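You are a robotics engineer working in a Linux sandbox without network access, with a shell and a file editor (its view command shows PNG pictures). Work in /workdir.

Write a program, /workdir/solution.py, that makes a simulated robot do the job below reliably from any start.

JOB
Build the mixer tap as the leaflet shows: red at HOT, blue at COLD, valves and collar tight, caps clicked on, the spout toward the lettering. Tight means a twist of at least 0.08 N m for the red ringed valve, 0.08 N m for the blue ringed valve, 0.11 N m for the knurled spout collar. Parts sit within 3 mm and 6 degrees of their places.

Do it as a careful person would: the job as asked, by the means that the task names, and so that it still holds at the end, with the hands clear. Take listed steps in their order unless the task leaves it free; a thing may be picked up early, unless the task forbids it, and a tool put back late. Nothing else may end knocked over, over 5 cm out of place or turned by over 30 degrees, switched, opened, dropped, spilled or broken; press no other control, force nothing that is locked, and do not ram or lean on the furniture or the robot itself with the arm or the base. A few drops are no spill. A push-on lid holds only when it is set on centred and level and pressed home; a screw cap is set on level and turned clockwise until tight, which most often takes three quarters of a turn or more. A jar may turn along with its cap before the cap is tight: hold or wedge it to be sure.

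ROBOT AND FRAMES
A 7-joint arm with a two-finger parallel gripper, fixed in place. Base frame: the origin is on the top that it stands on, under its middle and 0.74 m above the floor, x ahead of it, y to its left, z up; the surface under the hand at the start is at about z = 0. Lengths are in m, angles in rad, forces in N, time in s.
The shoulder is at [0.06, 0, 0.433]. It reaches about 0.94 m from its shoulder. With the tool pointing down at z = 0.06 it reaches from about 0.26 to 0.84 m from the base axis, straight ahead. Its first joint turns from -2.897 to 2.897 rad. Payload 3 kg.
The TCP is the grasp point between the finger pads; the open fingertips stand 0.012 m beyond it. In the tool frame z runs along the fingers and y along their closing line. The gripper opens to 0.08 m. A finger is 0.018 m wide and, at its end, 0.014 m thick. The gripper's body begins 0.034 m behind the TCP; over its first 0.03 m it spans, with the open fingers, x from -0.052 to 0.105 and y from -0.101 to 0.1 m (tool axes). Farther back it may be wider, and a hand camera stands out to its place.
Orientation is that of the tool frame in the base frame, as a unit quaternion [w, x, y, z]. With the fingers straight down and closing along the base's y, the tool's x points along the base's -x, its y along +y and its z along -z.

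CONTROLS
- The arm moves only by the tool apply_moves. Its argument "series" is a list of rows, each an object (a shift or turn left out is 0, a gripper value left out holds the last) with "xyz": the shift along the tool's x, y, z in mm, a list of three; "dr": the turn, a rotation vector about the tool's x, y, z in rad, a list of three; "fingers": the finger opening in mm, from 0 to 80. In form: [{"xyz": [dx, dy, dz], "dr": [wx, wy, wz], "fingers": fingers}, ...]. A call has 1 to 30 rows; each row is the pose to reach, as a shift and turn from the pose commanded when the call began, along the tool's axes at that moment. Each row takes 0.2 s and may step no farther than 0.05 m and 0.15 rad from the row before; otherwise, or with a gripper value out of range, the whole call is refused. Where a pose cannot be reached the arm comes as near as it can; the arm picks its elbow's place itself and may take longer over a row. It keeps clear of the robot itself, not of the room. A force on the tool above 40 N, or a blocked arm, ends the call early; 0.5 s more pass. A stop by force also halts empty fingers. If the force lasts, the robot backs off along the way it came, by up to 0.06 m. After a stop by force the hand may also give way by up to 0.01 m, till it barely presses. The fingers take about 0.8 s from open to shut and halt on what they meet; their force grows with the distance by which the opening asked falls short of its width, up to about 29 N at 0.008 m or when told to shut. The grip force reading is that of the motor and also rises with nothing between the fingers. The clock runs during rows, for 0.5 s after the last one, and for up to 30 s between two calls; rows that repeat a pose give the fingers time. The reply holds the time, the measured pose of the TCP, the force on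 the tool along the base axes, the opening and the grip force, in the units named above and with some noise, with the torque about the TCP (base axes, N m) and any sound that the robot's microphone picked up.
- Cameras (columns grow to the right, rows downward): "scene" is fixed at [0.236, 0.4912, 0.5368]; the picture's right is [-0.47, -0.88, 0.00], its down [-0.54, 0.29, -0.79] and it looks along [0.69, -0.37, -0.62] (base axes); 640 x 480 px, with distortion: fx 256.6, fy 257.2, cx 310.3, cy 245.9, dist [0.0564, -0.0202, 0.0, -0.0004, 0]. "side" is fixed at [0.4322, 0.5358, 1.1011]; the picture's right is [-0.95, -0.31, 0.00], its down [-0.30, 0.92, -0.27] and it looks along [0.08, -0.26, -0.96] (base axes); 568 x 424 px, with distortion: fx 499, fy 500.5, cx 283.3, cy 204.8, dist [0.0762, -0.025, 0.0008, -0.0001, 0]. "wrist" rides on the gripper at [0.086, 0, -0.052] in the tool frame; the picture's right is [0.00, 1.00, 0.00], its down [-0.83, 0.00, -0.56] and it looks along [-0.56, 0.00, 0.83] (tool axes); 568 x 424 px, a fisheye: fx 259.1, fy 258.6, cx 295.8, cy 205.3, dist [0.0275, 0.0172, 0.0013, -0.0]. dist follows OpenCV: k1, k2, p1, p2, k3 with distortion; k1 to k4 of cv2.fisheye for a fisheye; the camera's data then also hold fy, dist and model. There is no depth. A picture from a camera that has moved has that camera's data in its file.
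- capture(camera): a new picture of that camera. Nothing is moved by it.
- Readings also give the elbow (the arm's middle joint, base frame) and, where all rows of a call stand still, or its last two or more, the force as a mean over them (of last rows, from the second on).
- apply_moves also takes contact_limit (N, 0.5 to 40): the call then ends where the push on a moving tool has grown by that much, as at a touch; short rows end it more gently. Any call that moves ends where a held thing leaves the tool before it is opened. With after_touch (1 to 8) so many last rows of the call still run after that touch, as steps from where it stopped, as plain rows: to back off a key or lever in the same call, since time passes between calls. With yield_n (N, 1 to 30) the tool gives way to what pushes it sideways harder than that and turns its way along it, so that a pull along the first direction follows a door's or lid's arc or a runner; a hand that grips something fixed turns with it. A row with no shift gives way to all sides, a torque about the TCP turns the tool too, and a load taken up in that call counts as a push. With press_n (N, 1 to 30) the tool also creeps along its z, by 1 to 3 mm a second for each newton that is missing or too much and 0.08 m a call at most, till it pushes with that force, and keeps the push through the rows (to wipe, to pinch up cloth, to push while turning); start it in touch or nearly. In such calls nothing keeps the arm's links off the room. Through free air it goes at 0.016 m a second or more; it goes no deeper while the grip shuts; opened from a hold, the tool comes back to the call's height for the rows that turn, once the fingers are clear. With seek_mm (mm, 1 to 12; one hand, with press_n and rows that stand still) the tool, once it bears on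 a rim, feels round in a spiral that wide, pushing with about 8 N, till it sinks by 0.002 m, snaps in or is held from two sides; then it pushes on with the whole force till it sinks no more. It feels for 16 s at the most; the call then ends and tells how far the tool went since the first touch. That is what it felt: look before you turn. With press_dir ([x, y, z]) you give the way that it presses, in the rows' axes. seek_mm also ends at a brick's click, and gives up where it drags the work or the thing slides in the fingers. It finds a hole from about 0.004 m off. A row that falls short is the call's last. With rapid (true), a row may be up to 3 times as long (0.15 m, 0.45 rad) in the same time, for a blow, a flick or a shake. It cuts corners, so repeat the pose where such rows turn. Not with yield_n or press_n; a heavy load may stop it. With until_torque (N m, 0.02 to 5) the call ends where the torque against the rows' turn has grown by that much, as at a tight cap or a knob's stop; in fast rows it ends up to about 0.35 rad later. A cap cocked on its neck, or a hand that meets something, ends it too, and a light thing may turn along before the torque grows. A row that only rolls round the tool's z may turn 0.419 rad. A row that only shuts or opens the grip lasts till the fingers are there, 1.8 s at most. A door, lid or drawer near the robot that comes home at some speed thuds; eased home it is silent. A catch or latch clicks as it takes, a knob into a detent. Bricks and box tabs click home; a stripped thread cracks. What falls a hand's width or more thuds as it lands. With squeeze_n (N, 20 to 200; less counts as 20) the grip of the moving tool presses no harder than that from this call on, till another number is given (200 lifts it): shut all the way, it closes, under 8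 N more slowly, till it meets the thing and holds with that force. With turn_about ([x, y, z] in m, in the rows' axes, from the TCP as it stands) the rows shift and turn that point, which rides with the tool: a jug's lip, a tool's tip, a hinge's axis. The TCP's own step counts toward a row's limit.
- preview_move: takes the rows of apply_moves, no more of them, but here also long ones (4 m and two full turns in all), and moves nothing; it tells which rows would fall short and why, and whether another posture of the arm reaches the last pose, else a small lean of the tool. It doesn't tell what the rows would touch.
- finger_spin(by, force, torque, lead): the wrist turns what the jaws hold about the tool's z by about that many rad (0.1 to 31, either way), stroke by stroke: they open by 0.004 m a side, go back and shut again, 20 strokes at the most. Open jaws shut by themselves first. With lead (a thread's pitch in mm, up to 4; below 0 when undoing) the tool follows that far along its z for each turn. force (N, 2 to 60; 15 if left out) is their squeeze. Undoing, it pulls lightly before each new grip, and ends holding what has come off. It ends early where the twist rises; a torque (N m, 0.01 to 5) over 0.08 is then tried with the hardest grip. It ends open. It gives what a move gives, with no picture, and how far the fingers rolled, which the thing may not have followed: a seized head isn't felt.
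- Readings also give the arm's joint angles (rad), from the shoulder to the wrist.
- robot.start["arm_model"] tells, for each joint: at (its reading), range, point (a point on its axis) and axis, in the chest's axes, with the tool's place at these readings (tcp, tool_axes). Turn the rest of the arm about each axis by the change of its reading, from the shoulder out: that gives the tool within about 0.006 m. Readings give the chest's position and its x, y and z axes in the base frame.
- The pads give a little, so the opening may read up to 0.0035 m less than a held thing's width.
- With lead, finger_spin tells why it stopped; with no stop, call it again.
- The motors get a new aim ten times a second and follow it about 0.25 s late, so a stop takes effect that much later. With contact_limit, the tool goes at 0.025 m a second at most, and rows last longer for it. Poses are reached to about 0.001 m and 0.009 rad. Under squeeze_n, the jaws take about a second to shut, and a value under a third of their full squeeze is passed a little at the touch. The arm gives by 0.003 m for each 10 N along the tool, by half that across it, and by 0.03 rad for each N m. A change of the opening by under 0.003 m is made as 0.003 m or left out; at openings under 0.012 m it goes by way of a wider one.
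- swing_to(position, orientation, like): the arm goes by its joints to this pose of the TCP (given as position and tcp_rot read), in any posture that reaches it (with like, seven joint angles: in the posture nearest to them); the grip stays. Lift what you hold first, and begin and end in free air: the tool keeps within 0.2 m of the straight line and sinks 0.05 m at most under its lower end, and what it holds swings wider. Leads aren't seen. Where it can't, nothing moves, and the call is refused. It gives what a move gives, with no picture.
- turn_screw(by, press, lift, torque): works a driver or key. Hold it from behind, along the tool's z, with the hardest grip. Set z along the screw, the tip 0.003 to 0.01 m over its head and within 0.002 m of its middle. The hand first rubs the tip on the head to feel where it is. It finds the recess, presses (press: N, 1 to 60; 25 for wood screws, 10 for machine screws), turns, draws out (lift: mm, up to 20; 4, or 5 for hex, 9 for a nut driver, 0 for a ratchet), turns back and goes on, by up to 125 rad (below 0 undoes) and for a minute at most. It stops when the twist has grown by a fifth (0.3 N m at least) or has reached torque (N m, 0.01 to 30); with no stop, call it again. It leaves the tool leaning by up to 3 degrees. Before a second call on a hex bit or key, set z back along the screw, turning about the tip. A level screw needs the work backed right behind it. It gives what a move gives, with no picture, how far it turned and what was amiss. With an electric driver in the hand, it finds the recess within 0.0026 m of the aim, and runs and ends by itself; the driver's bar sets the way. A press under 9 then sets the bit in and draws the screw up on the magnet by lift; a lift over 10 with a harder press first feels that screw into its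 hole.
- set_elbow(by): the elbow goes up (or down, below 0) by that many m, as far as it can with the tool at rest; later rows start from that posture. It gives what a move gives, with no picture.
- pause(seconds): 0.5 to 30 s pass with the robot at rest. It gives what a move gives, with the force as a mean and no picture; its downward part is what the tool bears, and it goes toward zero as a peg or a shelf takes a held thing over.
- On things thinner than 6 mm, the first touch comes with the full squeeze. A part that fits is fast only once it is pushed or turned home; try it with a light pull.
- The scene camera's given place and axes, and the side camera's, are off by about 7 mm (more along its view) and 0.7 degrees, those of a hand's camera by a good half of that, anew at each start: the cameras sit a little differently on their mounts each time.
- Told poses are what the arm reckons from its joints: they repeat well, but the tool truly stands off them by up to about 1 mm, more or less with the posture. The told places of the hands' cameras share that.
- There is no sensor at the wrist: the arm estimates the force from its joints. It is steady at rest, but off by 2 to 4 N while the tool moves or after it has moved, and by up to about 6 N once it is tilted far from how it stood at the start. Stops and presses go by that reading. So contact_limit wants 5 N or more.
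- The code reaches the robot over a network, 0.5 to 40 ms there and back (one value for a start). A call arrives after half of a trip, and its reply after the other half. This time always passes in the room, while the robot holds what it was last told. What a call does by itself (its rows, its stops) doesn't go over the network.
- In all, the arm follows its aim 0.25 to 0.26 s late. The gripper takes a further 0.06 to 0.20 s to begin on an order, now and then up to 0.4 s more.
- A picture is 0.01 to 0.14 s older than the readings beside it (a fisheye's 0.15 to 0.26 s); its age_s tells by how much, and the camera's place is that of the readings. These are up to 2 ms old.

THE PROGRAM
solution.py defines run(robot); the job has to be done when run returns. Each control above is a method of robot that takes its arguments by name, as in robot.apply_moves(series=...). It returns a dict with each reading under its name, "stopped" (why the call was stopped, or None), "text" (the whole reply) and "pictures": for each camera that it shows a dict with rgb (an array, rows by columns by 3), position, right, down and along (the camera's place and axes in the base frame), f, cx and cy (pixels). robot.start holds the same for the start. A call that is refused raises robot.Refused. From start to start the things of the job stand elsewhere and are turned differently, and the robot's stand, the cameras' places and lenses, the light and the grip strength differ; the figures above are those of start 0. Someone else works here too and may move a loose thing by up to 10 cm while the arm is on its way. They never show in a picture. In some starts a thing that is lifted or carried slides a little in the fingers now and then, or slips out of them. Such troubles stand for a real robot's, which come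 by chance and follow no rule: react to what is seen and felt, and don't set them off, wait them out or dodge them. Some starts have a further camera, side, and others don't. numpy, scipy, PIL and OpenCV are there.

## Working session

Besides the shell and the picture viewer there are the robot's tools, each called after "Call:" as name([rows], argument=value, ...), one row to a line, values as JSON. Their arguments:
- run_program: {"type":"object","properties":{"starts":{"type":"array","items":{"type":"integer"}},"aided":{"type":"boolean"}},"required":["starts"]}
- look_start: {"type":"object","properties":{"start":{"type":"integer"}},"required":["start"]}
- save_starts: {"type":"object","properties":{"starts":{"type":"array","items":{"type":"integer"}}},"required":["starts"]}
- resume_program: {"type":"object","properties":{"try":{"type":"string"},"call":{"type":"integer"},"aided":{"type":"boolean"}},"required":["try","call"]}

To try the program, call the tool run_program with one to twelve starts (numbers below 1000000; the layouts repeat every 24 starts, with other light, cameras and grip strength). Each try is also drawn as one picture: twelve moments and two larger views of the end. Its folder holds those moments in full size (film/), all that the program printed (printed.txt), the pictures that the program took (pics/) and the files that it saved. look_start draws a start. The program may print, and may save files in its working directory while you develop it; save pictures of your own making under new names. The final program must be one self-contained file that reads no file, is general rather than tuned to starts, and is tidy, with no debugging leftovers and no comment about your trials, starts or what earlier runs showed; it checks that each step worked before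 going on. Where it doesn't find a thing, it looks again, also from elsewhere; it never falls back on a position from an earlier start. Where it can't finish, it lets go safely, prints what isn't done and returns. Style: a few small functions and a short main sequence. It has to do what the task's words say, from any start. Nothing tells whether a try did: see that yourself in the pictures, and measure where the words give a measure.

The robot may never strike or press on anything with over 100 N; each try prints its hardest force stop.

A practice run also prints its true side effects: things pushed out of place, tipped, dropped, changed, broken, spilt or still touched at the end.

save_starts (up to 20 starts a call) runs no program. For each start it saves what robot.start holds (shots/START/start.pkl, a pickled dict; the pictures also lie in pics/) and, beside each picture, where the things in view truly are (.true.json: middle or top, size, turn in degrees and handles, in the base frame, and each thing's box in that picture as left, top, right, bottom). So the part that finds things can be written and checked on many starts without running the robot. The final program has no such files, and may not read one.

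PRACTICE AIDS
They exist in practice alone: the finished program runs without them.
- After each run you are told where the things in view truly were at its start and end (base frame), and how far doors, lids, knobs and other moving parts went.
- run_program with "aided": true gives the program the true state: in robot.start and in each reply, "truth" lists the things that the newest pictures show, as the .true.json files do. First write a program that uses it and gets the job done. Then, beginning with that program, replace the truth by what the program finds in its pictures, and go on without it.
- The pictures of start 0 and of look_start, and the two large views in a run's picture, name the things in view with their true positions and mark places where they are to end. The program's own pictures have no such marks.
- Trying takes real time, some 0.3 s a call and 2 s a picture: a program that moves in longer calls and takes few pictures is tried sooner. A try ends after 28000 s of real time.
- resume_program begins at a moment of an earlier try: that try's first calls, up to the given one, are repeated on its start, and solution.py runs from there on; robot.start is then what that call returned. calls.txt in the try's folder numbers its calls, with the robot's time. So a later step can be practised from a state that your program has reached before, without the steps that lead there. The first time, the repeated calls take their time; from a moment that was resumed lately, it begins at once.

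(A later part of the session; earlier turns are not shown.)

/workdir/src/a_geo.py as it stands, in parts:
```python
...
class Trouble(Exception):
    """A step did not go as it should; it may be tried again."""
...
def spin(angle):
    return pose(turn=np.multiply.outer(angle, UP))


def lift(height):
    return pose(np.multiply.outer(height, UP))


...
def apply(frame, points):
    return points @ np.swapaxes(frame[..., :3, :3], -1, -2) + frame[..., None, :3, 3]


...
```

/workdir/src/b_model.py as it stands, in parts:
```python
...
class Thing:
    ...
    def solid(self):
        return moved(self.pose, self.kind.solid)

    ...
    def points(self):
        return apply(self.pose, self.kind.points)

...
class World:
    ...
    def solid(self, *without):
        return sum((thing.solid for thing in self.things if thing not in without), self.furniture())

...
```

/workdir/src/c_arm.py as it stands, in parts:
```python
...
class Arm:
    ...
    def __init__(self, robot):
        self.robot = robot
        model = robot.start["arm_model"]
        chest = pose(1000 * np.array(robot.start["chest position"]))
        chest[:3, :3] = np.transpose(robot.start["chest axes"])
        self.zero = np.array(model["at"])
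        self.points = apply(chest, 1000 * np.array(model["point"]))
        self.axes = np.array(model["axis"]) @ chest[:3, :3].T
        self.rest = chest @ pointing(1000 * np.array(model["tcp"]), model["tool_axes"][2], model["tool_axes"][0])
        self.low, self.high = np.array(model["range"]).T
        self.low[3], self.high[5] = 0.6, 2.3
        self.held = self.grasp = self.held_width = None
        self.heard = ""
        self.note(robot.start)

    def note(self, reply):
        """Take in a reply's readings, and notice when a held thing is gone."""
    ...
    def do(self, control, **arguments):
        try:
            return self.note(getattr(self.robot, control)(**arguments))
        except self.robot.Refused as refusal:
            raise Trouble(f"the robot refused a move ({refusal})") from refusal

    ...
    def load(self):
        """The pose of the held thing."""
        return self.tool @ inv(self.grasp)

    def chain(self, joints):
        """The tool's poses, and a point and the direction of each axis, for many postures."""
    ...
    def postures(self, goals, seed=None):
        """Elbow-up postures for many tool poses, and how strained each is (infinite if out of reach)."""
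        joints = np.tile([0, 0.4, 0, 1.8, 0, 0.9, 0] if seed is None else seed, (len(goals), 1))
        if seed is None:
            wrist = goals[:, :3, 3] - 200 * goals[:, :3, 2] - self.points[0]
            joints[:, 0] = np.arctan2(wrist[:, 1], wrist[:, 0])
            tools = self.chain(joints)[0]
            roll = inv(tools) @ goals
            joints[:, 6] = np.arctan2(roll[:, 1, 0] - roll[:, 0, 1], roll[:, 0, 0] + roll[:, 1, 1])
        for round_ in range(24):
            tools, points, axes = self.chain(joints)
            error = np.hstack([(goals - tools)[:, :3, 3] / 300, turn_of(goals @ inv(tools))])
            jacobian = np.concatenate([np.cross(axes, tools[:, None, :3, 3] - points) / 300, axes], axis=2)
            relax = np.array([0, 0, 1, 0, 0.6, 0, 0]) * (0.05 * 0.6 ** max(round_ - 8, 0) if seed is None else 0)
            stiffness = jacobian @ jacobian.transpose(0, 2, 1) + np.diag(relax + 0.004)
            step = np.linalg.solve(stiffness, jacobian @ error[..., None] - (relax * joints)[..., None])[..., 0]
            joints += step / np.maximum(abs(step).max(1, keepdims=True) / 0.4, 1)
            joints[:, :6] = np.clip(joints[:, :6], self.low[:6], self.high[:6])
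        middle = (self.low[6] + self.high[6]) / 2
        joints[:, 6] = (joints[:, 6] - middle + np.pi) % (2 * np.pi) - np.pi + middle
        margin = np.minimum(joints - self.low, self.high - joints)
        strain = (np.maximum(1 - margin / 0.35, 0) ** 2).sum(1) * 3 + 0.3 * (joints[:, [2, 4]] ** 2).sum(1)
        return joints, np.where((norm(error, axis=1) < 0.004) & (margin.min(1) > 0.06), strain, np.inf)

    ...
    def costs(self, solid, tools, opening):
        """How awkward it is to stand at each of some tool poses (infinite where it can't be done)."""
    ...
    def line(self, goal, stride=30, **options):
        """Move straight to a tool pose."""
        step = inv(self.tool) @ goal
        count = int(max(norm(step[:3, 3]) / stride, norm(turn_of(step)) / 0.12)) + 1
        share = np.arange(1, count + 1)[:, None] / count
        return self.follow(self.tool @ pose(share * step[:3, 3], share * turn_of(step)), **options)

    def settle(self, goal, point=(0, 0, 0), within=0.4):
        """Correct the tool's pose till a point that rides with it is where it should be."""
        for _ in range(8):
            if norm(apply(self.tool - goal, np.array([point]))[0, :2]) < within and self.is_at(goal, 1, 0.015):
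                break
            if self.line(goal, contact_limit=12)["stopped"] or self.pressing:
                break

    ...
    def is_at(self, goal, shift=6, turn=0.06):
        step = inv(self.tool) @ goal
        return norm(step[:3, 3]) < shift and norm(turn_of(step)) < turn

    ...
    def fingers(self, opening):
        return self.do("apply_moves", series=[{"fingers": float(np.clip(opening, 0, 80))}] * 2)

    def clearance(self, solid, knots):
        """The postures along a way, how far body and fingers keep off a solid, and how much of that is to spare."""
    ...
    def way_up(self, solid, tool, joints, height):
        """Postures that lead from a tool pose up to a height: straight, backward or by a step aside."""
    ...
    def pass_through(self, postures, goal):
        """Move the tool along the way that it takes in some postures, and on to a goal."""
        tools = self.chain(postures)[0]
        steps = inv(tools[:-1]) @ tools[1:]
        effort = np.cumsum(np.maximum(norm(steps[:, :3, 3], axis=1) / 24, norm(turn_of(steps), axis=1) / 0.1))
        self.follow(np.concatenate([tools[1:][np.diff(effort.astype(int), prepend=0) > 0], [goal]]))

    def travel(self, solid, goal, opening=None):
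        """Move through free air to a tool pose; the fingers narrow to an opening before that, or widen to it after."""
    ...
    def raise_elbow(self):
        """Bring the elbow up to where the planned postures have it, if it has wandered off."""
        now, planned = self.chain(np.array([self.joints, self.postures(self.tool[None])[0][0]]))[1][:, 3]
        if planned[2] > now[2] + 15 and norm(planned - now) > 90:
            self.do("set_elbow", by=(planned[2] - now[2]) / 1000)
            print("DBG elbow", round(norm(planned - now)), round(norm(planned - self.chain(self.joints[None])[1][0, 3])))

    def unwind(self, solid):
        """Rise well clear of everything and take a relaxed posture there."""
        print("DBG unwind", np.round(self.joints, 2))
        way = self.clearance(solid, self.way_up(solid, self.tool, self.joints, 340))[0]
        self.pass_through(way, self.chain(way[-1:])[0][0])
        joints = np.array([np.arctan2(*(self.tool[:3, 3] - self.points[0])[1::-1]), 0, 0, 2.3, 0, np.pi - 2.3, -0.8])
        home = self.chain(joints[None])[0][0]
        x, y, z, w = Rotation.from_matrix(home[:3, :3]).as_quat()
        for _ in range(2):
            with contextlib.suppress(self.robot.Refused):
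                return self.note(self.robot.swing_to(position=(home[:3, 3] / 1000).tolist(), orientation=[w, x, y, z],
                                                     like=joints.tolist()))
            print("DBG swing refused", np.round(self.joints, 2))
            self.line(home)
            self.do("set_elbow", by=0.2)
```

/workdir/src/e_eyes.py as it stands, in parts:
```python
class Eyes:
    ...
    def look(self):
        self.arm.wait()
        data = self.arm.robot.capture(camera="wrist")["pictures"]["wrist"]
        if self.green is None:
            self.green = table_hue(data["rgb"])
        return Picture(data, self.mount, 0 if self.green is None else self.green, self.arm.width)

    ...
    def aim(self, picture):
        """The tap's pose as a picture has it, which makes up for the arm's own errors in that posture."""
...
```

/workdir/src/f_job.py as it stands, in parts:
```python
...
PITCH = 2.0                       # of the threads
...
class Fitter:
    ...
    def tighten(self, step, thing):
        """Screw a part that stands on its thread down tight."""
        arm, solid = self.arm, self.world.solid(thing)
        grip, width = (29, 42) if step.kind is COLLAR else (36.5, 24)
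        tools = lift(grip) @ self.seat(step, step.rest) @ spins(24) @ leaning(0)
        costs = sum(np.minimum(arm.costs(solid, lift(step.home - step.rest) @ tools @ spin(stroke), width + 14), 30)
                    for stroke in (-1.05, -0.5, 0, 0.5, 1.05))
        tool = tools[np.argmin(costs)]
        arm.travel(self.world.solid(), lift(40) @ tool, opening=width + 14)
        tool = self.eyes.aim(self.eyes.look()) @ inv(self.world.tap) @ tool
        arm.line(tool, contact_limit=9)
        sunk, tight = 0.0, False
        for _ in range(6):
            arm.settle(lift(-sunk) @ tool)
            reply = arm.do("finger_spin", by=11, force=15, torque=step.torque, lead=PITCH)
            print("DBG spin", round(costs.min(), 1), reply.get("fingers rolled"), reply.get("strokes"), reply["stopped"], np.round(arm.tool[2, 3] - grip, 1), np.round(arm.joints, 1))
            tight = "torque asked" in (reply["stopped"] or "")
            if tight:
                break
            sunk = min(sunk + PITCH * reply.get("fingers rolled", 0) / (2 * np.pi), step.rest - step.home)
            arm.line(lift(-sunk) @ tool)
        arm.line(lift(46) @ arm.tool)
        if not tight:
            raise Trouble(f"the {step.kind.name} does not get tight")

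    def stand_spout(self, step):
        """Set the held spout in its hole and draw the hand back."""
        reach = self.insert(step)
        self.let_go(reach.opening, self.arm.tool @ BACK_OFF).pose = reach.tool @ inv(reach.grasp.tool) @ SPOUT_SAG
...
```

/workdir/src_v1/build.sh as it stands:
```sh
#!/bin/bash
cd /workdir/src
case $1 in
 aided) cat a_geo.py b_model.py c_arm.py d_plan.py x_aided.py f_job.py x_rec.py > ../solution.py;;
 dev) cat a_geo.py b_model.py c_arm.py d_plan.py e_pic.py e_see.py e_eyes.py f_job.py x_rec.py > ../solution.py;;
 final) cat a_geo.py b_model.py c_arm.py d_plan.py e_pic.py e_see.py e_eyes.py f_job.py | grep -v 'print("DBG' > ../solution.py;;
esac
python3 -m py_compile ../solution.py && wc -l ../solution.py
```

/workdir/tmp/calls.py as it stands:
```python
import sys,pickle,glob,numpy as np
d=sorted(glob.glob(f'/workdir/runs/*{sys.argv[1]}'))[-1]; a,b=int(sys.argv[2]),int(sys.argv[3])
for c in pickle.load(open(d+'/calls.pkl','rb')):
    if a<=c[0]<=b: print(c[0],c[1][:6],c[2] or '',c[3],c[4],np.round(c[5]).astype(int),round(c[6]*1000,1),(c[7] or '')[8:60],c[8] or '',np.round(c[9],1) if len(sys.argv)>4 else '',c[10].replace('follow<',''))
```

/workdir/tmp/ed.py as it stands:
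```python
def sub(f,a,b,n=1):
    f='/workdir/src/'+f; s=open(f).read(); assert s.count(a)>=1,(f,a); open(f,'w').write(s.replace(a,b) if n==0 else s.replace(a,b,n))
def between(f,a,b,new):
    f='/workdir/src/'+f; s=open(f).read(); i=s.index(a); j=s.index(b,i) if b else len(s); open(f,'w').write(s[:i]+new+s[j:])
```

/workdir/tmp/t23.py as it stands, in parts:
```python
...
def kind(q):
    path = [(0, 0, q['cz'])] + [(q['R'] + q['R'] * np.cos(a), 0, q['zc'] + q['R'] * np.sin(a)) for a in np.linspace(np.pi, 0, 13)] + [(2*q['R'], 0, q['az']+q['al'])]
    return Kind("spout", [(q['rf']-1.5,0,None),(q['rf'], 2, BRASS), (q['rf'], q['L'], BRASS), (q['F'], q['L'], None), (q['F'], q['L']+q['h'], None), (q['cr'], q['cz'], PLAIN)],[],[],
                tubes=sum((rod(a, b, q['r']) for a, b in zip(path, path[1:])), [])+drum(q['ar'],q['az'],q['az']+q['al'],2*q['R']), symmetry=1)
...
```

```bash
cd /workdir && python3 - <<'E'
import pickle,numpy as np
C=pickle.load(open('runs/050_start138/calls.pkl','rb'))
for c in C:
    if 88<=c[0]<=150: print(c[0],c[1][:8],c[2] or '',c[3],c[4],np.round(c[5]).astype(int),round(c[6]*1000,1),(c[7] or '')[:70],c[8] or '',np.round(c[9],2),c[10].replace('follow<','').replace('do<','')[:30])
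print([(c[0],c[7]) for c in C if c[7] and 'as much' not in c[7] and 'torque asked' not in c[7]])
E
sed -n 100,135p runs/050_start138/calls.txt | tr '\n' ';'
```

```text
88 apply_mo  15 [320.3 410.9 137.2] [0 1 1] 37.2   [ 0.92  0.43  0.07  2.41 -0.09  0.31 -2.07] pass_through<travel
89 pause {'seconds': 0.5} 0 [320.3 410.8 137.2] [0 1 1] 37.2   [ 0.92  0.43  0.07  2.41 -0.09  0.31 -2.07] wait<look<tighten
91 apply_mo {'contact_limit': 9} 2 [320.8 410.7  95.2] [ 1 -1  1] 37.2   [ 0.94  0.55  0.04  2.38 -0.12  0.22 -2.04] line<tighten
92 finger_s {'by': 11, 'force': 15, 'torque': 0.16, 'lead': 2.0} 0 [320.4 409.7  92.1] [0 1 1] 35.0   [ 1.55  0.63 -0.42  2.31  0.8   0.34  2.01] tighten<fit<build
93 apply_mo  13 [320.2 410.6  91.9] [ 1 -1  1] 35.0   [ 2.26  1.22 -1.1   2.24  1.56  0.99  2.07] line<tighten
94 apply_mo {'contact_limit': 12} 10 [320.  410.1  92. ] [1 0 1] 35.0   [ 2.26  1.21 -1.1   2.24  1.56  0.99  2.07] line<settle
95 apply_mo {'contact_limit': 12} 10 [320.1 410.1  92. ] [1 0 1] 35.0   [ 2.26  1.21 -1.1   2.24  1.56  0.99  2.08] line<settle
96 apply_mo {'contact_limit': 12} 10 [320.  410.1  92. ] [1 0 1] 35.0   [ 2.26  1.21 -1.1   2.24  1.56  0.99  2.07] line<settle
97 apply_mo {'contact_limit': 12} 10 [320.1 410.1  92. ] [1 0 1] 35.0   [ 2.26  1.21 -1.1   2.24  1.56  0.99  2.08] line<settle
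98 apply_mo {'contact_limit': 12} 10 [320.1 410.1  92. ] [1 0 1] 35.0   [ 2.26  1.21 -1.1   2.24  1.56  0.99  2.08] line<settle
99 apply_mo {'contact_limit': 12} 10 [320.  410.1  92. ] [1 0 1] 35.0   [ 2.26  1.21 -1.1   2.24  1.56  0.99  2.07] line<settle
100 apply_mo {'contact_limit': 12} 10 [320.  410.1  92. ] [1 0 1] 35.0   [ 2.26  1.21 -1.1   2.24  1.56  0.99  2.08] line<settle
101 apply_mo {'contact_limit': 12} 10 [320.  410.1  92. ] [1 0 1] 35.0   [ 2.26  1.21 -1.1   2.24  1.56  0.99  2.07] line<settle
102 finger_s {'by': 11, 'force': 15, 'torque': 0.16, 'lead': 2.0} 0 [320.9 409.8  91.9] [ 2 -1  1] 23.2 the arm has no room for the strokes  [ 2.26  1.21 -1.1   2.24  1.56  0.99  2.07] tighten<fit<build
103 apply_mo  10 [320.9 409.8  91.9] [ 1 -1  1] 23.2   [ 2.26  1.21 -1.1   2.24  1.56  0.99  2.07] line<tighten
104 apply_mo {'contact_limit': 12} 10 [320.9 409.8  91.9] [ 2 -1  1] 23.2   [ 2.26  1.21 -1.1   2.24  1.56  0.99  2.07] line<settle
105 apply_mo {'contact_limit': 12} 10 [320.9 409.8  91.9] [2 0 1] 23.2   [ 2.26  1.21 -1.1   2.24  1.56  0.99  2.07] line<settle
106 apply_mo {'contact_limit': 12} 10 [320.9 409.8  91.9] [1 0 1] 23.2   [ 2.26  1.21 -1.1   2.24  1.56  0.99  2.07] line<settle
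107 apply_mo {'contact_limit': 12} 10 [320.9 409.8  91.9] [ 1 -1  1] 23.2   [ 2.26  1.21 -1.1   2.24  1.56  0.99  2.07] line<settle
108 apply_mo {'contact_limit': 12} 10 [320.9 409.8  91.9] [ 1 -1  1] 23.2   [ 2.26  1.21 -1.1   2.24  1.56  0.99  2.07] line<settle
109 apply_mo {'contact_limit': 12} 10 [320.9 409.8  91.9] [ 2 -1  1] 23.2   [ 2.26  1.21 -1.1   2.24  1.56  0.99  2.07] line<settle
110 apply_mo {'contact_limit': 12} 10 [320.9 409.8  91.9] [2 0 1] 23.2   [ 2.26  1.21 -1.1   2.24  1.56  0.99  2.07] line<settle
111 apply_mo {'contact_limit': 12} 10 [320.9 409.8  91.9] [1 0 1] 23.2   [ 2.26  1.21 -1.1   2.24  1.56  0.99  2.07] line<settle
112 finger_s {'by': 11, 'force': 15, 'torque': 0.16, 'lead': 2.0} 0 [320.9 409.8  91.7] [ 1 -1  1] 23.2 the arm has no room for the strokes  [ 2.26  1.21 -1.1   2.24  1.56  0.99  2.07] tighten<fit<build
113 apply_mo  10 [320.9 409.8  91.7] [ 0 -1  1] 23.2   [ 2.26  1.21 -1.1   2.24  1.56  0.99  2.07] line<tighten
114 apply_mo {'contact_limit': 12} 10 [320.9 409.8  91.7] [0 0 1] 23.2   [ 2.26  1.21 -1.1   2.24  1.56  0.99  2.07] line<settle
115 apply_mo {'contact_limit': 12} 10 [320.9 409.8  91.7] [ 0 -1  1] 23.2   [ 2.26  1.21 -1.1   2.24  1.56  0.99  2.07] line<settle
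116 apply_mo {'contact_limit': 12} 10 [320.9 409.8  91.7] [ 1 -1  1] 23.2   [ 2.26  1.21 -1.1   2.24  1.56  0.99  2.07] line<settle
117 apply_mo {'contact_limit': 12} 10 [320.9 409.8  91.7] [1 0 1] 23.2   [ 2.26  1.21 -1.1   2.24  1.56  0.99  2.07] line<settle
118 apply_mo {'contact_limit': 12} 10 [320.9 409.8  91.7] [1 0 1] 23.2   [ 2.26  1.21 -1.1   2.24  1.56  0.99  2.07] line<settle
119 apply_mo {'contact_limit': 12} 10 [320.9 409.8  91.7] [ 1 -1  1] 23.2   [ 2.26  1.21 -1.1   2.24  1.56  0.99  2.07] line<settle
120 apply_mo {'contact_limit': 12} 10 [320.9 409.8  91.7] [ 1 -1  1] 23.2   [ 2.26  1.21 -1.1   2.24  1.56  0.99  2.07] line<settle
121 apply_mo {'contact_limit': 12} 10 [320.9 409.8  91.7] [ 0 -1  1] 23.2   [ 2.26  1.21 -1.1   2.24  1.56  0.99  2.07] line<settle
122 finger_s {'by': 11, 'force': 15, 'torque': 0.16, 'lead': 2.0} 0 [320.9 409.8  91.4] [ 1 -1  1] 23.2 the arm has no room for the strokes  [ 2.26  1.21 -1.1   2.24  1.56  0.99  2.07] tighten<fit<build
123 apply_mo  10 [320.9 409.8  91.4] [ 1 -1  1] 23.2   [ 2.26  1.21 -1.1   2.24  1.56  0.99  2.07] line<tighten
124 apply_mo {'contact_limit': 12} 10 [320.9 409.8  91.4] [ 1 -1  1] 23.2   [ 2.26  1.21 -1.1   2.24  1.56  0.99  2.07] line<settle
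125 apply_mo {'contact_limit': 12} 10 [320.9 409.8  91.4] [ 1 -1  1] 23.2   [ 2.26  1.21 -1.1   2.24  1.56  0.99  2.07] line<settle
126 apply_mo {'contact_limit': 12} 10 [320.9 409.8  91.4] [ 1 -1  1] 23.2   [ 2.26  1.21 -1.1   2.24  1.56  0.99  2.07] line<settle
127 apply_mo {'contact_limit': 12} 10 [320.9 409.8  91.4] [ 1 -1  1] 23.2   [ 2.26  1.21 -1.1   2.24  1.56  0.99  2.07] line<settle
128 apply_mo {'contact_limit': 12} 10 [320.9 409.8  91.4] [ 1 -1  1] 23.2   [ 2.26  1.21 -1.1   2.24  1.56  0.99  2.07] line<settle
129 apply_mo {'contact_limit': 12} 10 [320.9 409.8  91.4] [ 1 -1  1] 23.2   [ 2.26  1.21 -1.1   2.24  1.56  0.99  2.07] line<settle
130 apply_mo {'contact_limit': 12} 10 [320.9 409.8  91.4] [ 1 -1  1] 23.2   [ 2.26  1.21 -1.1   2.24  1.56  0.99  2.07] line<settle
131 apply_mo {'contact_limit': 12} 10 [320.9 409.8  91.4] [ 1 -1  1] 23.2   [ 2.26  1.21 -1.1   2.24  1.56  0.99  2.07] line<settle
132 finger_s {'by': 11, 'force': 15, 'torque': 0.16, 'lead': 2.0} 0 [320.8 409.6  91.4] [ 1 -1  1] 23.2 the arm has no room for the strokes  [ 2.26  1.21 -1.1   2.24  1.56  0.99  2.07] tighten<fit<build
133 apply_mo  10 [320.8 409.6  91.4] [1 0 1] 23.2   [ 2.26  1.21 -1.1   2.24  1.56  0.99  2.07] line<tighten
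134 apply_mo {'contact_limit': 12} 10 [320.8 409.6  91.4] [1 0 1] 23.2   [ 2.26  1.21 -1.1   2.24  1.56  0.99  2.07] line<settle
135 apply_mo {'contact_limit': 12} 10 [320.8 409.6  91.4] [ 1 -1  1] 23.2   [ 2.26  1.21 -1.1   2.24  1.56  0.99  2.07] line<settle
136 apply_mo {'contact_limit': 12} 10 [320.8 409.6  91.4] [ 1 -1  1] 23.2   [ 2.26  1.21 -1.1   2.24  1.56  0.99  2.07] line<settle
137 apply_mo {'contact_limit': 12} 10 [320.8 409.6  91.4] [1 0 1] 23.2   [ 2.26  1.21 -1.1   2.24  1.56  0.99  2.07] line<settle
138 apply_mo {'contact_limit': 12} 10 [320.8 409.6  91.4] [1 0 1] 23.2   [ 2.26  1.21 -1.1   2.24  1.56  0.99  2.07] line<settle
139 apply_mo {'contact_limit': 12} 10 [320.8 409.6  91.4] [ 1 -1  1] 23.2   [ 2.26  1.21 -1.1   2.24  1.56  0.99  2.07] line<settle
140 apply_mo {'contact_limit': 12} 10 [320.8 409.6  91.4] [1 0 1] 23.2   [ 2.26  1.21 -1.1   2.24  1.56  0.99  2.07] line<settle
141 apply_mo {'contact_limit': 12} 10 [320.8 409.6  91.4] [ 1 -1  1] 23.2   [ 2.26  1.21 -1.1   2.24  1.56  0.99  2.07] line<settle
142 finger_s {'by': 11, 'force': 15, 'torque': 0.16, 'lead': 2.0} 0 [320.8 409.5  91.2] [1 0 1] 23.2 the arm has no room for the strokes  [ 2.26  1.21 -1.1   2.24  1.56  0.99  2.07] tighten<fit<build
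143 apply_mo  10 [320.8 409.5  91.2] [ 1 -1  1] 23.2   [ 2.26  1.21 -1.1   2.24  1.56  0.99  2.07] line<tighten
144 apply_mo  2 [320.7 409.3  93. ] [  6   3 -18] 23.5   [ 2.27  1.23 -1.11  2.25  1.57  1.    2.07] line<tighten
145 apply_mo  2 [320.7 409.3  93. ] [1 0 0] 37.2   [ 2.26  1.23 -1.11  2.25  1.57  1.    2.07] fingers<recover<build
146 apply_mo  2 [320.5 408.8 102.5] [1 0 0] 37.2   [ 2.28  1.22 -1.14  2.26  1.55  1.02  2.08] line<recover
147 pause {'seconds': 0.5} 0 [320.6 409.  102.6] [1 0 0] 37.2   [ 2.28  1.22 -1.14  2.26  1.55  1.02  2.08] wait<fit<build
148 apply_mo  30 [320.8 412.7 111.3] [1 0 0] 37.2   [ 2.29  1.2  -1.15  2.26  1.53  1.02  2.07] pass_through<travel
149 apply_mo  10 [320.7 413.7 115.3] [ 1 -1 -1] 37.2   [ 2.29  1.2  -1.16  2.26  1.52  1.02  2.07] pass_through<unwind
150 swing_to {'position': [0.33291990681994954, 0.4330235677462594, 0.3475159745196253], 'orientation': [np.float64(7.230194879796062e-05), np.float64(0.786006095293558), np.float64(-0.6182187419617308), np.float64(4.588814465402946e-06)], 'like': [1.0086632274357052, 0.0, 0.0, 2.3, 0.0, 0.8415926535897933, -0.8]} 0 [281.5 351.3  85. ] [ 1 -1  1] 37.2 the force on the tool passed its limit at 98 N (the readings are from   [ 1.78  0.77 -0.76  2.28  1.01  0.98  1.06] unwind<travel<view_from<look_a
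[(102, 'the arm has no room for the strokes'), (112, 'the arm has no room for the strokes'), (122, 'the arm has no room for the strokes'), (132, 'the arm has no room for the strokes'), (142, 'the arm has no room for the strokes'), (150, 'the force on the tool passed its limit at 98 N (the readings are from after the stop); the commanded pose is now the measured one')]
100 193.9 s apply_moves;101 194.6 s apply_moves;102 214.9 s finger_spin;103 215.6 s apply_moves;104 216.3 s apply_moves;105 217.0 s apply_moves;106 217.7 s apply_moves;107 218.4 s apply_moves;108 219.2 s apply_moves;109 219.8 s apply_moves;110 220.6 s apply_moves;111 221.3 s apply_moves;112 241.6 s finger_spin;113 242.3 s apply_moves;114 243.0 s apply_moves;115 243.7 s apply_moves;116 244.4 s apply_moves;117 245.1 s apply_moves;118 245.8 s apply_moves;119 246.5 s apply_moves;120 247.2 s apply_moves;121 247.9 s apply_moves;122 268.0 s finger_spin;123 268.7 s apply_moves;124 269.4 s apply_moves;125 270.1 s apply_moves;126 270.8 s apply_moves;127 271.5 s apply_moves;128 272.2 s apply_moves;129 272.9 s apply_moves;130 273.6 s apply_moves;131 274.4 s apply_moves;132 294.4 s finger_spin;133 295.1 s apply_moves;134 295.8 s apply_moves;135 296.5 s apply_moves;
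```

```bash
cd /workdir && python3 - <<'E'
import pickle,glob,numpy as np
s=pickle.load(open('runs/050_start138/start.pkl','rb')); print(np.round(s['arm_model']['range'],2).tolist())
R=[]
for d in glob.glob('runs/04[56]_*')+glob.glob('runs/050_*'):
    C=pickle.load(open(d+'/calls.pkl','rb'))
    for a,b in zip(C,C[1:]):
        if b[1]=='finger_spin' and not b[7]:
            R.append((a[9][6],b[9][6],np.abs(np.array(a[9])-b[9])[:6].max(),d[5:],b[0]))
R.sort()
print(' '.join(f'{a:.2f}>{b:.2f}({m:.1f})' for a,b,m,d,c in R))
R=[]
for d in glob.glob('runs/04[56]_*')+glob.glob('runs/050_*'):
    C=pickle.load(open(d+'/calls.pkl','rb'))
    for a,b in zip(C,C[1:]):
        if b[1]=='finger_spin' and b[7] and 'torque' in b[7]:
            R.append((a[9][6],b[9][6],np.abs(np.array(a[9])-b[9])[:6].max(),d[5:],b[0]))
R.sort()
print(' '.join(f'{a:.2f}>{b:.2f}({m:.1f})' for a,b,m,d,c in R))
E
grep -c unwind runs/04[56]*/log.txt runs/050*/log.txt | grep -v ":0"; grep -h "travel short\|unwind\|swing ref" runs/04[256]*/log.txt
```

```text
[[-2.86, 2.86], [-1.73, 1.73], [-2.86, 2.86], [0.1, 3.04], [-2.86, 2.86], [-0.58, 3.12], [-3.65, 2.08]]
-2.36>-0.76(0.0) -2.18>1.80(1.0) -2.13>1.68(1.2) -2.13>1.92(1.0) -2.04>2.01(0.9) -1.99>1.83(1.2) -1.97>1.87(1.2) -1.91>1.72(1.4) -1.88>1.81(1.4) -1.86>1.47(1.7) -1.71>-0.42(0.4) -1.48>0.26(0.2) -1.16>0.48(0.1) -1.11>1.89(0.5) -0.79>0.88(0.1) -0.79>1.89(0.4) -0.76>0.87(0.0) -0.75>0.73(0.2) -0.74>0.66(0.3) -0.69>0.86(0.0) -0.68>0.88(0.1) -0.67>0.70(0.3) -0.65>0.58(0.1) -0.64>0.81(0.2) -0.63>0.79(0.2) -0.61>0.69(0.4) -0.55>0.78(0.3) -0.53>0.80(0.4) -0.52>0.87(0.3) -0.51>0.80(0.4) -0.47>1.90(0.9) -0.46>0.67(0.2) -0.45>0.36(0.6) -0.41>0.93(0.4) -0.40>0.93(0.3) -0.39>1.00(0.3) -0.39>1.89(1.0) -0.38>0.80(0.5) -0.38>0.90(0.4) -0.37>1.96(0.7) -0.35>0.67(0.8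) -0.34>0.72(0.7) -0.33>0.68(0.8) -0.30>0.85(0.6) -0.25>1.18(0.2) -0.22>1.03(0.4) -0.19>0.82(0.8) -0.16>1.12(0.4) -0.14>1.98(0.7) -0.13>1.02(0.6) -0.13>1.04(0.5) -0.10>2.03(1.1) -0.05>0.82(1.0) -0.03>1.90(0.5) 0.01>1.37(0.3) 0.04>1.11(0.7) 0.04>2.02(0.4) 0.09>1.24(0.6) 0.11>1.55(0.2) 0.16>2.02(0.4) 0.19>1.29(0.7) 0.22>1.41(0.2) 0.27>1.53(0.5) 0.28>1.77(0.1) 0.28>1.59(0.4) 0.28>1.93(0.4) 0.29>1.64(0.3) 0.30>1.47(0.2) 0.32>1.64(0.4) 0.32>2.06(1.2) 0.34>1.26(0.9) 0.36>1.64(0.5) 0.37>1.95(0.3) 0.40>2.03(1.4) 0.42>1.35(1.0) 0.42>1.81(0.3) 0.51>1.84(0.4) 0.55>1.43(0.9) 0.55>1.92(0.4) 0.56>1.91(0.4) 0.57>1.82(0.5) 0.59>1.65(0.3) 0.60>1.85(0.5) 0.63>1.55(0.9) 0.64>1.47(1.0) 0.64>1.86(0.5) 0.64>2.00(0.6) 0.65>1.85(1.6) 0.66>1.97(1.3) 0.69>1.99(0.5) 0.73>2.03(0.9) 0.73>2.01(1.3) 0.74>2.02(0.7) 0.78>1.78(0.8) 0.83>1.79(0.9) 0.84>1.48(1.2) 0.88>1.93(0.7) 0.89>1.53(1.2)
-2.30>-0.36(0.0) -2.00>0.38(0.4) -2.00>0.24(0.3) -1.97>-0.87(0.3) -1.86>-0.28(0.5) -1.73>-0.02(1.1) -1.59>-0.90(0.2) -1.52>0.97(0.9) -0.87>0.10(0.2) -0.85>0.99(0.0) -0.80>0.17(0.2) -0.64>0.27(0.2) -0.60>0.12(0.1) -0.57>1.15(0.5) -0.57>-1.39(0.4) -0.53>-0.11(0.3) -0.52>-0.40(0.1) -0.51>0.36(0.2) -0.49>0.29(0.3) -0.46>0.57(0.4) -0.46>0.29(0.1) -0.45>0.29(0.1) -0.45>-0.66(0.1) -0.45>0.01(0.1) -0.43>0.34(0.3) -0.43>0.02(0.3) -0.42>-1.25(0.2) -0.41>0.32(0.1) -0.41>0.11(0.1) -0.38>0.30(0.5) -0.38>-0.07(0.2) -0.38>0.27(0.2) -0.37>-0.40(0.0) -0.37>0.04(0.2) -0.36>0.14(0.1) -0.35>0.07(0.2) -0.35>-0.22(0.1) -0.34>0.63(0.2) -0.33>0.02(0.1) -0.32>0.28(0.2) -0.30>0.33(0.3) -0.28>0.24(0.2) -0.27>0.20(0.4) -0.25>0.04(0.1) -0.24>0.45(0.1) -0.19>0.46(0.4) -0.15>0.48(0.2) -0.14>0.39(0.2) -0.08>0.47(0.3) -0.07>0.69(0.4) -0.06>0.60(0.2) -0.04>0.52(0.3) -0.01>0.27(0.2) -0.01>0.40(0.2) 0.00>-0.37(0.2) 0.07>0.48(0.2) 0.09>0.71(0.3) 0.09>0.89(0.3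) 0.12>0.86(0.4) 0.13>-0.00(0.1) 0.14>0.09(0.0) 0.15>-0.40(0.3) 0.18>0.95(0.5) 0.25>1.01(0.5) 0.28>-0.28(0.2) 0.29>1.22(0.6) 0.33>0.30(0.0) 0.34>0.99(0.2) 0.35>1.20(0.3) 0.36>0.35(0.0) 0.36>1.28(0.4) 0.36>1.59(0.4) 0.36>1.42(0.4) 0.37>0.80(0.2) 0.41>1.00(0.3) 0.45>1.18(0.6) 0.45>0.89(0.5) 0.45>0.73(0.4) 0.46>1.13(0.5) 0.46>0.33(0.1) 0.48>1.31(0.3) 0.50>-0.21(0.3) 0.51>1.85(0.4) 0.51>1.86(0.4) 0.52>-0.38(0.5) 0.53>-0.41(0.4) 0.55>-0.92(0.4) 0.55>-0.26(0.3) 0.56>-0.99(0.5) 0.56>-0.26(0.2) 0.57>-0.10(0.2) 0.59>1.16(0.2) 0.60>1.03(0.3) 0.61>-0.69(0.4) 0.62>-0.11(0.5) 0.67>0.55(0.1) 0.67>1.20(0.2) 2.07>0.76(0.7) 2.07>-0.16(0.7) 2.07>-0.16(0.7) 2.07>0.12(0.6) 2.07>-0.09(0.6) 2.07>0.33(0.7) 2.07>-0.21(0.7) 2.08>-1.04(0.3) 2.08>-0.26(0.5)
runs/045_start104/log.txt:2
runs/050_start128/log.txt:1
runs/050_start138/log.txt:2
DBG unwind [ 2.63  0.31 -1.99  2.62  0.44  0.7  -2.08]
DBG unwind [-0.85 -1.06  2.11  2.88  1.73  1.33 -3.58]
DBG swing refused [-2.01  0.94  2.47  2.96 -0.23  1.33 -2.24]
DBG unwind [-1.56 -0.41  2.41  2.43  0.78  0.9  -2.96]
```

```bash
cd /workdir/tmp
python3 - <<'E'
from ed import *
between('f_job.py','''        costs = sum(np.minimum(arm.costs(solid, lift(step.home''','''        arm.line(lift(46) @ arm.tool)''','''        costs = sum(np.minimum(arm.costs(solid, lift(step.home - step.rest) @ tools @ spin(stroke), width + 14), 30)
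                    for stroke in (-1.4, -0.7, 0, 0.7, 1.4))
        tool = tools[np.argmin(costs + 4 * abs(arm.postures(tools)[0][:, 6] - arm.mid_roll))]
        arm.travel(self.world.solid(), lift(40) @ tool, opening=width + 14)
        tool = self.eyes.aim(self.eyes.look()) @ inv(self.world.tap) @ tool
        arm.line(tool, contact_limit=9)
        sunk, tight = 0.0, False
        for _ in range(6):
            arm.settle(lift(-sunk) @ tool)
            if not arm.is_at(lift(-sunk) @ tool, 3):
                break
            reply = arm.do("finger_spin", by=11, force=15, torque=step.torque, lead=PITCH)
            print("DBG spin", round(costs.min(), 1), reply.get("fingers rolled"), reply.get("strokes"), reply["stopped"], np.round(arm.tool[2, 3] - grip, 1), np.round(arm.joints, 1))
            tight = "torque asked" in (reply["stopped"] or "")
            if arm.width < width + 3:
                arm.fingers(width + 14)
            if tight:
                break
            sunk = min(sunk + PITCH * reply.get("fingers rolled", 0) / (2 * np.pi), step.rest - step.home)
            arm.ease_wrist()
            arm.line(lift(-sunk) @ tool)
            arm.raise_elbow()
''')
sub('c_arm.py','''        self.low[3], self.high[5] = 0.6, 2.3
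''','''        self.low[3], self.high[5] = 0.6, 2.3
        self.mid_roll = (self.low[6] + self.high[6]) / 2
''')
sub('c_arm.py','''        middle = (self.low[6] + self.high[6]) / 2
        joints[:, 6] = (joints[:, 6] - middle + np.pi) % (2 * np.pi) - np.pi + middle
''','''        joints[:, 6] = (joints[:, 6] - self.mid_roll + np.pi) % (2 * np.pi) - np.pi + self.mid_roll
''')
between('c_arm.py','''    def unwind(self, solid):''',None,'''    def ease_wrist(self):
        """Roll the hand halfway back to the middle of its range."""
        self.line(self.tool @ spin((self.mid_roll - self.joints[6]) / 2))

    def unwind(self, solid):
        """Rise well clear of everything and take a relaxed posture there."""
        print("DBG unwind", np.round(self.joints, 2))
        hang = max(self.tool[2, 3] - apply(self.load, self.held.kind.points)[:, 2].min(), 0) if self.held else 0
        for _ in range(3):
            way = self.clearance(solid, self.way_up(solid, self.tool, self.joints, 340 + hang))[0]
            self.pass_through(way, self.chain(way[-1:])[0][0])
            if self.tool[2, 3] > 300 + hang:
                break
            self.do("set_elbow", by=0.2)
            self.line(self.tool @ spin(0.4 * np.sign(self.mid_roll - self.joints[6])))
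        else:
            raise Trouble("the arm cannot rise from where it is")
        joints = np.array([np.arctan2(*(self.tool[:3, 3] - self.points[0])[1::-1]), 0, 0, 2.3, 0, np.pi - 2.3, self.mid_roll])
        home = lift(hang) @ self.chain(joints[None])[0][0]
        x, y, z, w = Rotation.from_matrix(home[:3, :3]).as_quat()
        for _ in range(2):
            with contextlib.suppress(self.robot.Refused):
                return self.note(self.robot.swing_to(position=(home[:3, 3] / 1000).tolist(), orientation=[w, x, y, z],
                                                     like=joints.tolist()))
            print("DBG swing refused", np.round(self.joints, 2))
            self.line(home)
            self.do("set_elbow", by=0.2)
''')
E
cd ..; src/build.sh dev; python3 - <<'E'
import pickle,glob,numpy as np
W=[]
for d in glob.glob('runs/04[56]_*')+glob.glob('runs/050_*'):
    C=pickle.load(open(d+'/calls.pkl','rb'))
    for b in C:
        if b[1]=='finger_spin': W.append(round(b[6]*1000))
import collections; print(collections.Counter(W))
E
python3 tmp/calls.py 050_start128 240 275 j | cut -c1-170 | grep -v pause
```

```text
1845 ../solution.py
Counter({36: 58, 35: 29, 32: 23, 62: 21, 63: 20, 61: 15, 37: 14, 64: 11, 33: 5, 23: 5, 34: 4, 80: 2, 38: 1, 53: 1, 40: 1})
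240 apply_ {'contact_limit': 12} 1 [490.  319.6 124.6] [ 1  1 -2] 39.4   [0.2 0.8 0.3 1.8 0.1 1.1 0.5] do<line<settle
241 apply_ {'contact_limit': 6} 12 [490.3 319.5  93.1] [0 0 0] 39.4 in row 12: the force on the tool changed by as much   [0.2 0.8 0.3 1.8 0.  1.  0.5] do<line<lower
244 apply_  2 [490.2 319.5  93.1] [0 0 0] 57.2   [0.2 0.8 0.3 1.8 0.  1.  0.5] do<fingers<let_go<put_on
245 apply_  3 [491.  319.7 163.6] [ 0  1 -1] 57.2   [0.2 0.7 0.4 1.9 0.1 1.1 0.5] do<line<let_go
249 apply_  17 [224.2 154.7  71.1] [1 0 0] 57.2   [ 0.3  0.5  0.3  2.8 -0.1  0.4  0.3] do<pass_through<travel
250 apply_  2 [224.2 154.6  70.8] [ 0  0 -1] 80.1   [ 0.3  0.5  0.3  2.8 -0.1  0.4  0.3] do<fingers<travel<view_from
253 apply_  2 [224.2 154.6  70.8] [ 0  0 -1] 73.0   [ 0.3  0.5  0.3  2.8 -0.1  0.4  0.3] do<fingers<travel<approach
254 apply_  30 [197.5 155.4 187.8] [ 0  1 -1] 73.0   [-0.3 -0.4  1.2  3.   1.   0.9 -2.9] do<pass_through<travel
255 apply_  8 [189.7 141.4  73.7] [0 0 0] 73.0   [-1.4 -0.6  2.4  2.9  1.5  0.7 -3.6] do<pass_through<travel
258 apply_ {'contact_limit': 9} 2 [189.4 141.4  19. ] [ 0 -1 -1] 73.0   [-0.9 -1.2  2.3  2.8  1.9  1.4 -3.6] do<line<grip
259 apply_  2 [189.6 141.3  18.9] [ 0 -1 -1] 56.1   [-0.9 -1.2  2.3  2.8  1.9  1.4 -3.6] do<fingers<grip<take
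260 apply_  1 [189.5 141.4  23.3] [ 0 -1 -2] 56.1   [-0.9 -1.2  2.3  2.8  1.9  1.4 -3.6] do<line<take
261 apply_  2 [189.7 140.8  78.7] [ 0  1 -2] 56.1   [-0.8 -1.1  2.1  2.9  1.7  1.4 -3.6] do<line<take
264 apply_  12 [219.5 139.8 339.9] [ 1  0 -3] 56.1   [-2.   0.9  2.4  3.  -0.2  1.3 -2.2] do<pass_through<unwind
265 swing_ {'position': [0.44479583377825616, 0.33746452171748753, 0.3475931059257359], 'orientation': [np.float64(3.9337213186765034e-05), np.float64(-0.6890564051063232
266 apply_  17 [310.3 319.3 163.4] [ 0  0 -1] 56.1   [ 0.2  0.3  0.6  2.5  0.2  0.7 -2.5] do<pass_through<travel
269 apply_ {'contact_limit': 12} 1 [310.4 320.1 145. ] [ 0  0 -1] 56.1   [ 0.2  0.4  0.6  2.5  0.2  0.6 -2.5] do<line<settle
270 apply_ {'contact_limit': 6} 11 [310.8 320.4 116.7] [0 1 0] 56.1 in row 11: the force on the tool changed by as much   [ 0.2  0.5  0.5  2.5  0.1  0.6 -2.5] do<line<low
273 apply_  2 [310.8 320.4 116.7] [1 2 0] 73.3   [ 0.2  0.5  0.5  2.5  0.1  0.6 -2.5] do<fingers<let_go<put_on
274 apply_  2 [309.7 319.3 163.7] [ 0  0 -2] 73.3   [ 0.2  0.3  0.6  2.5  0.2  0.7 -2.5] do<line<let_go
```

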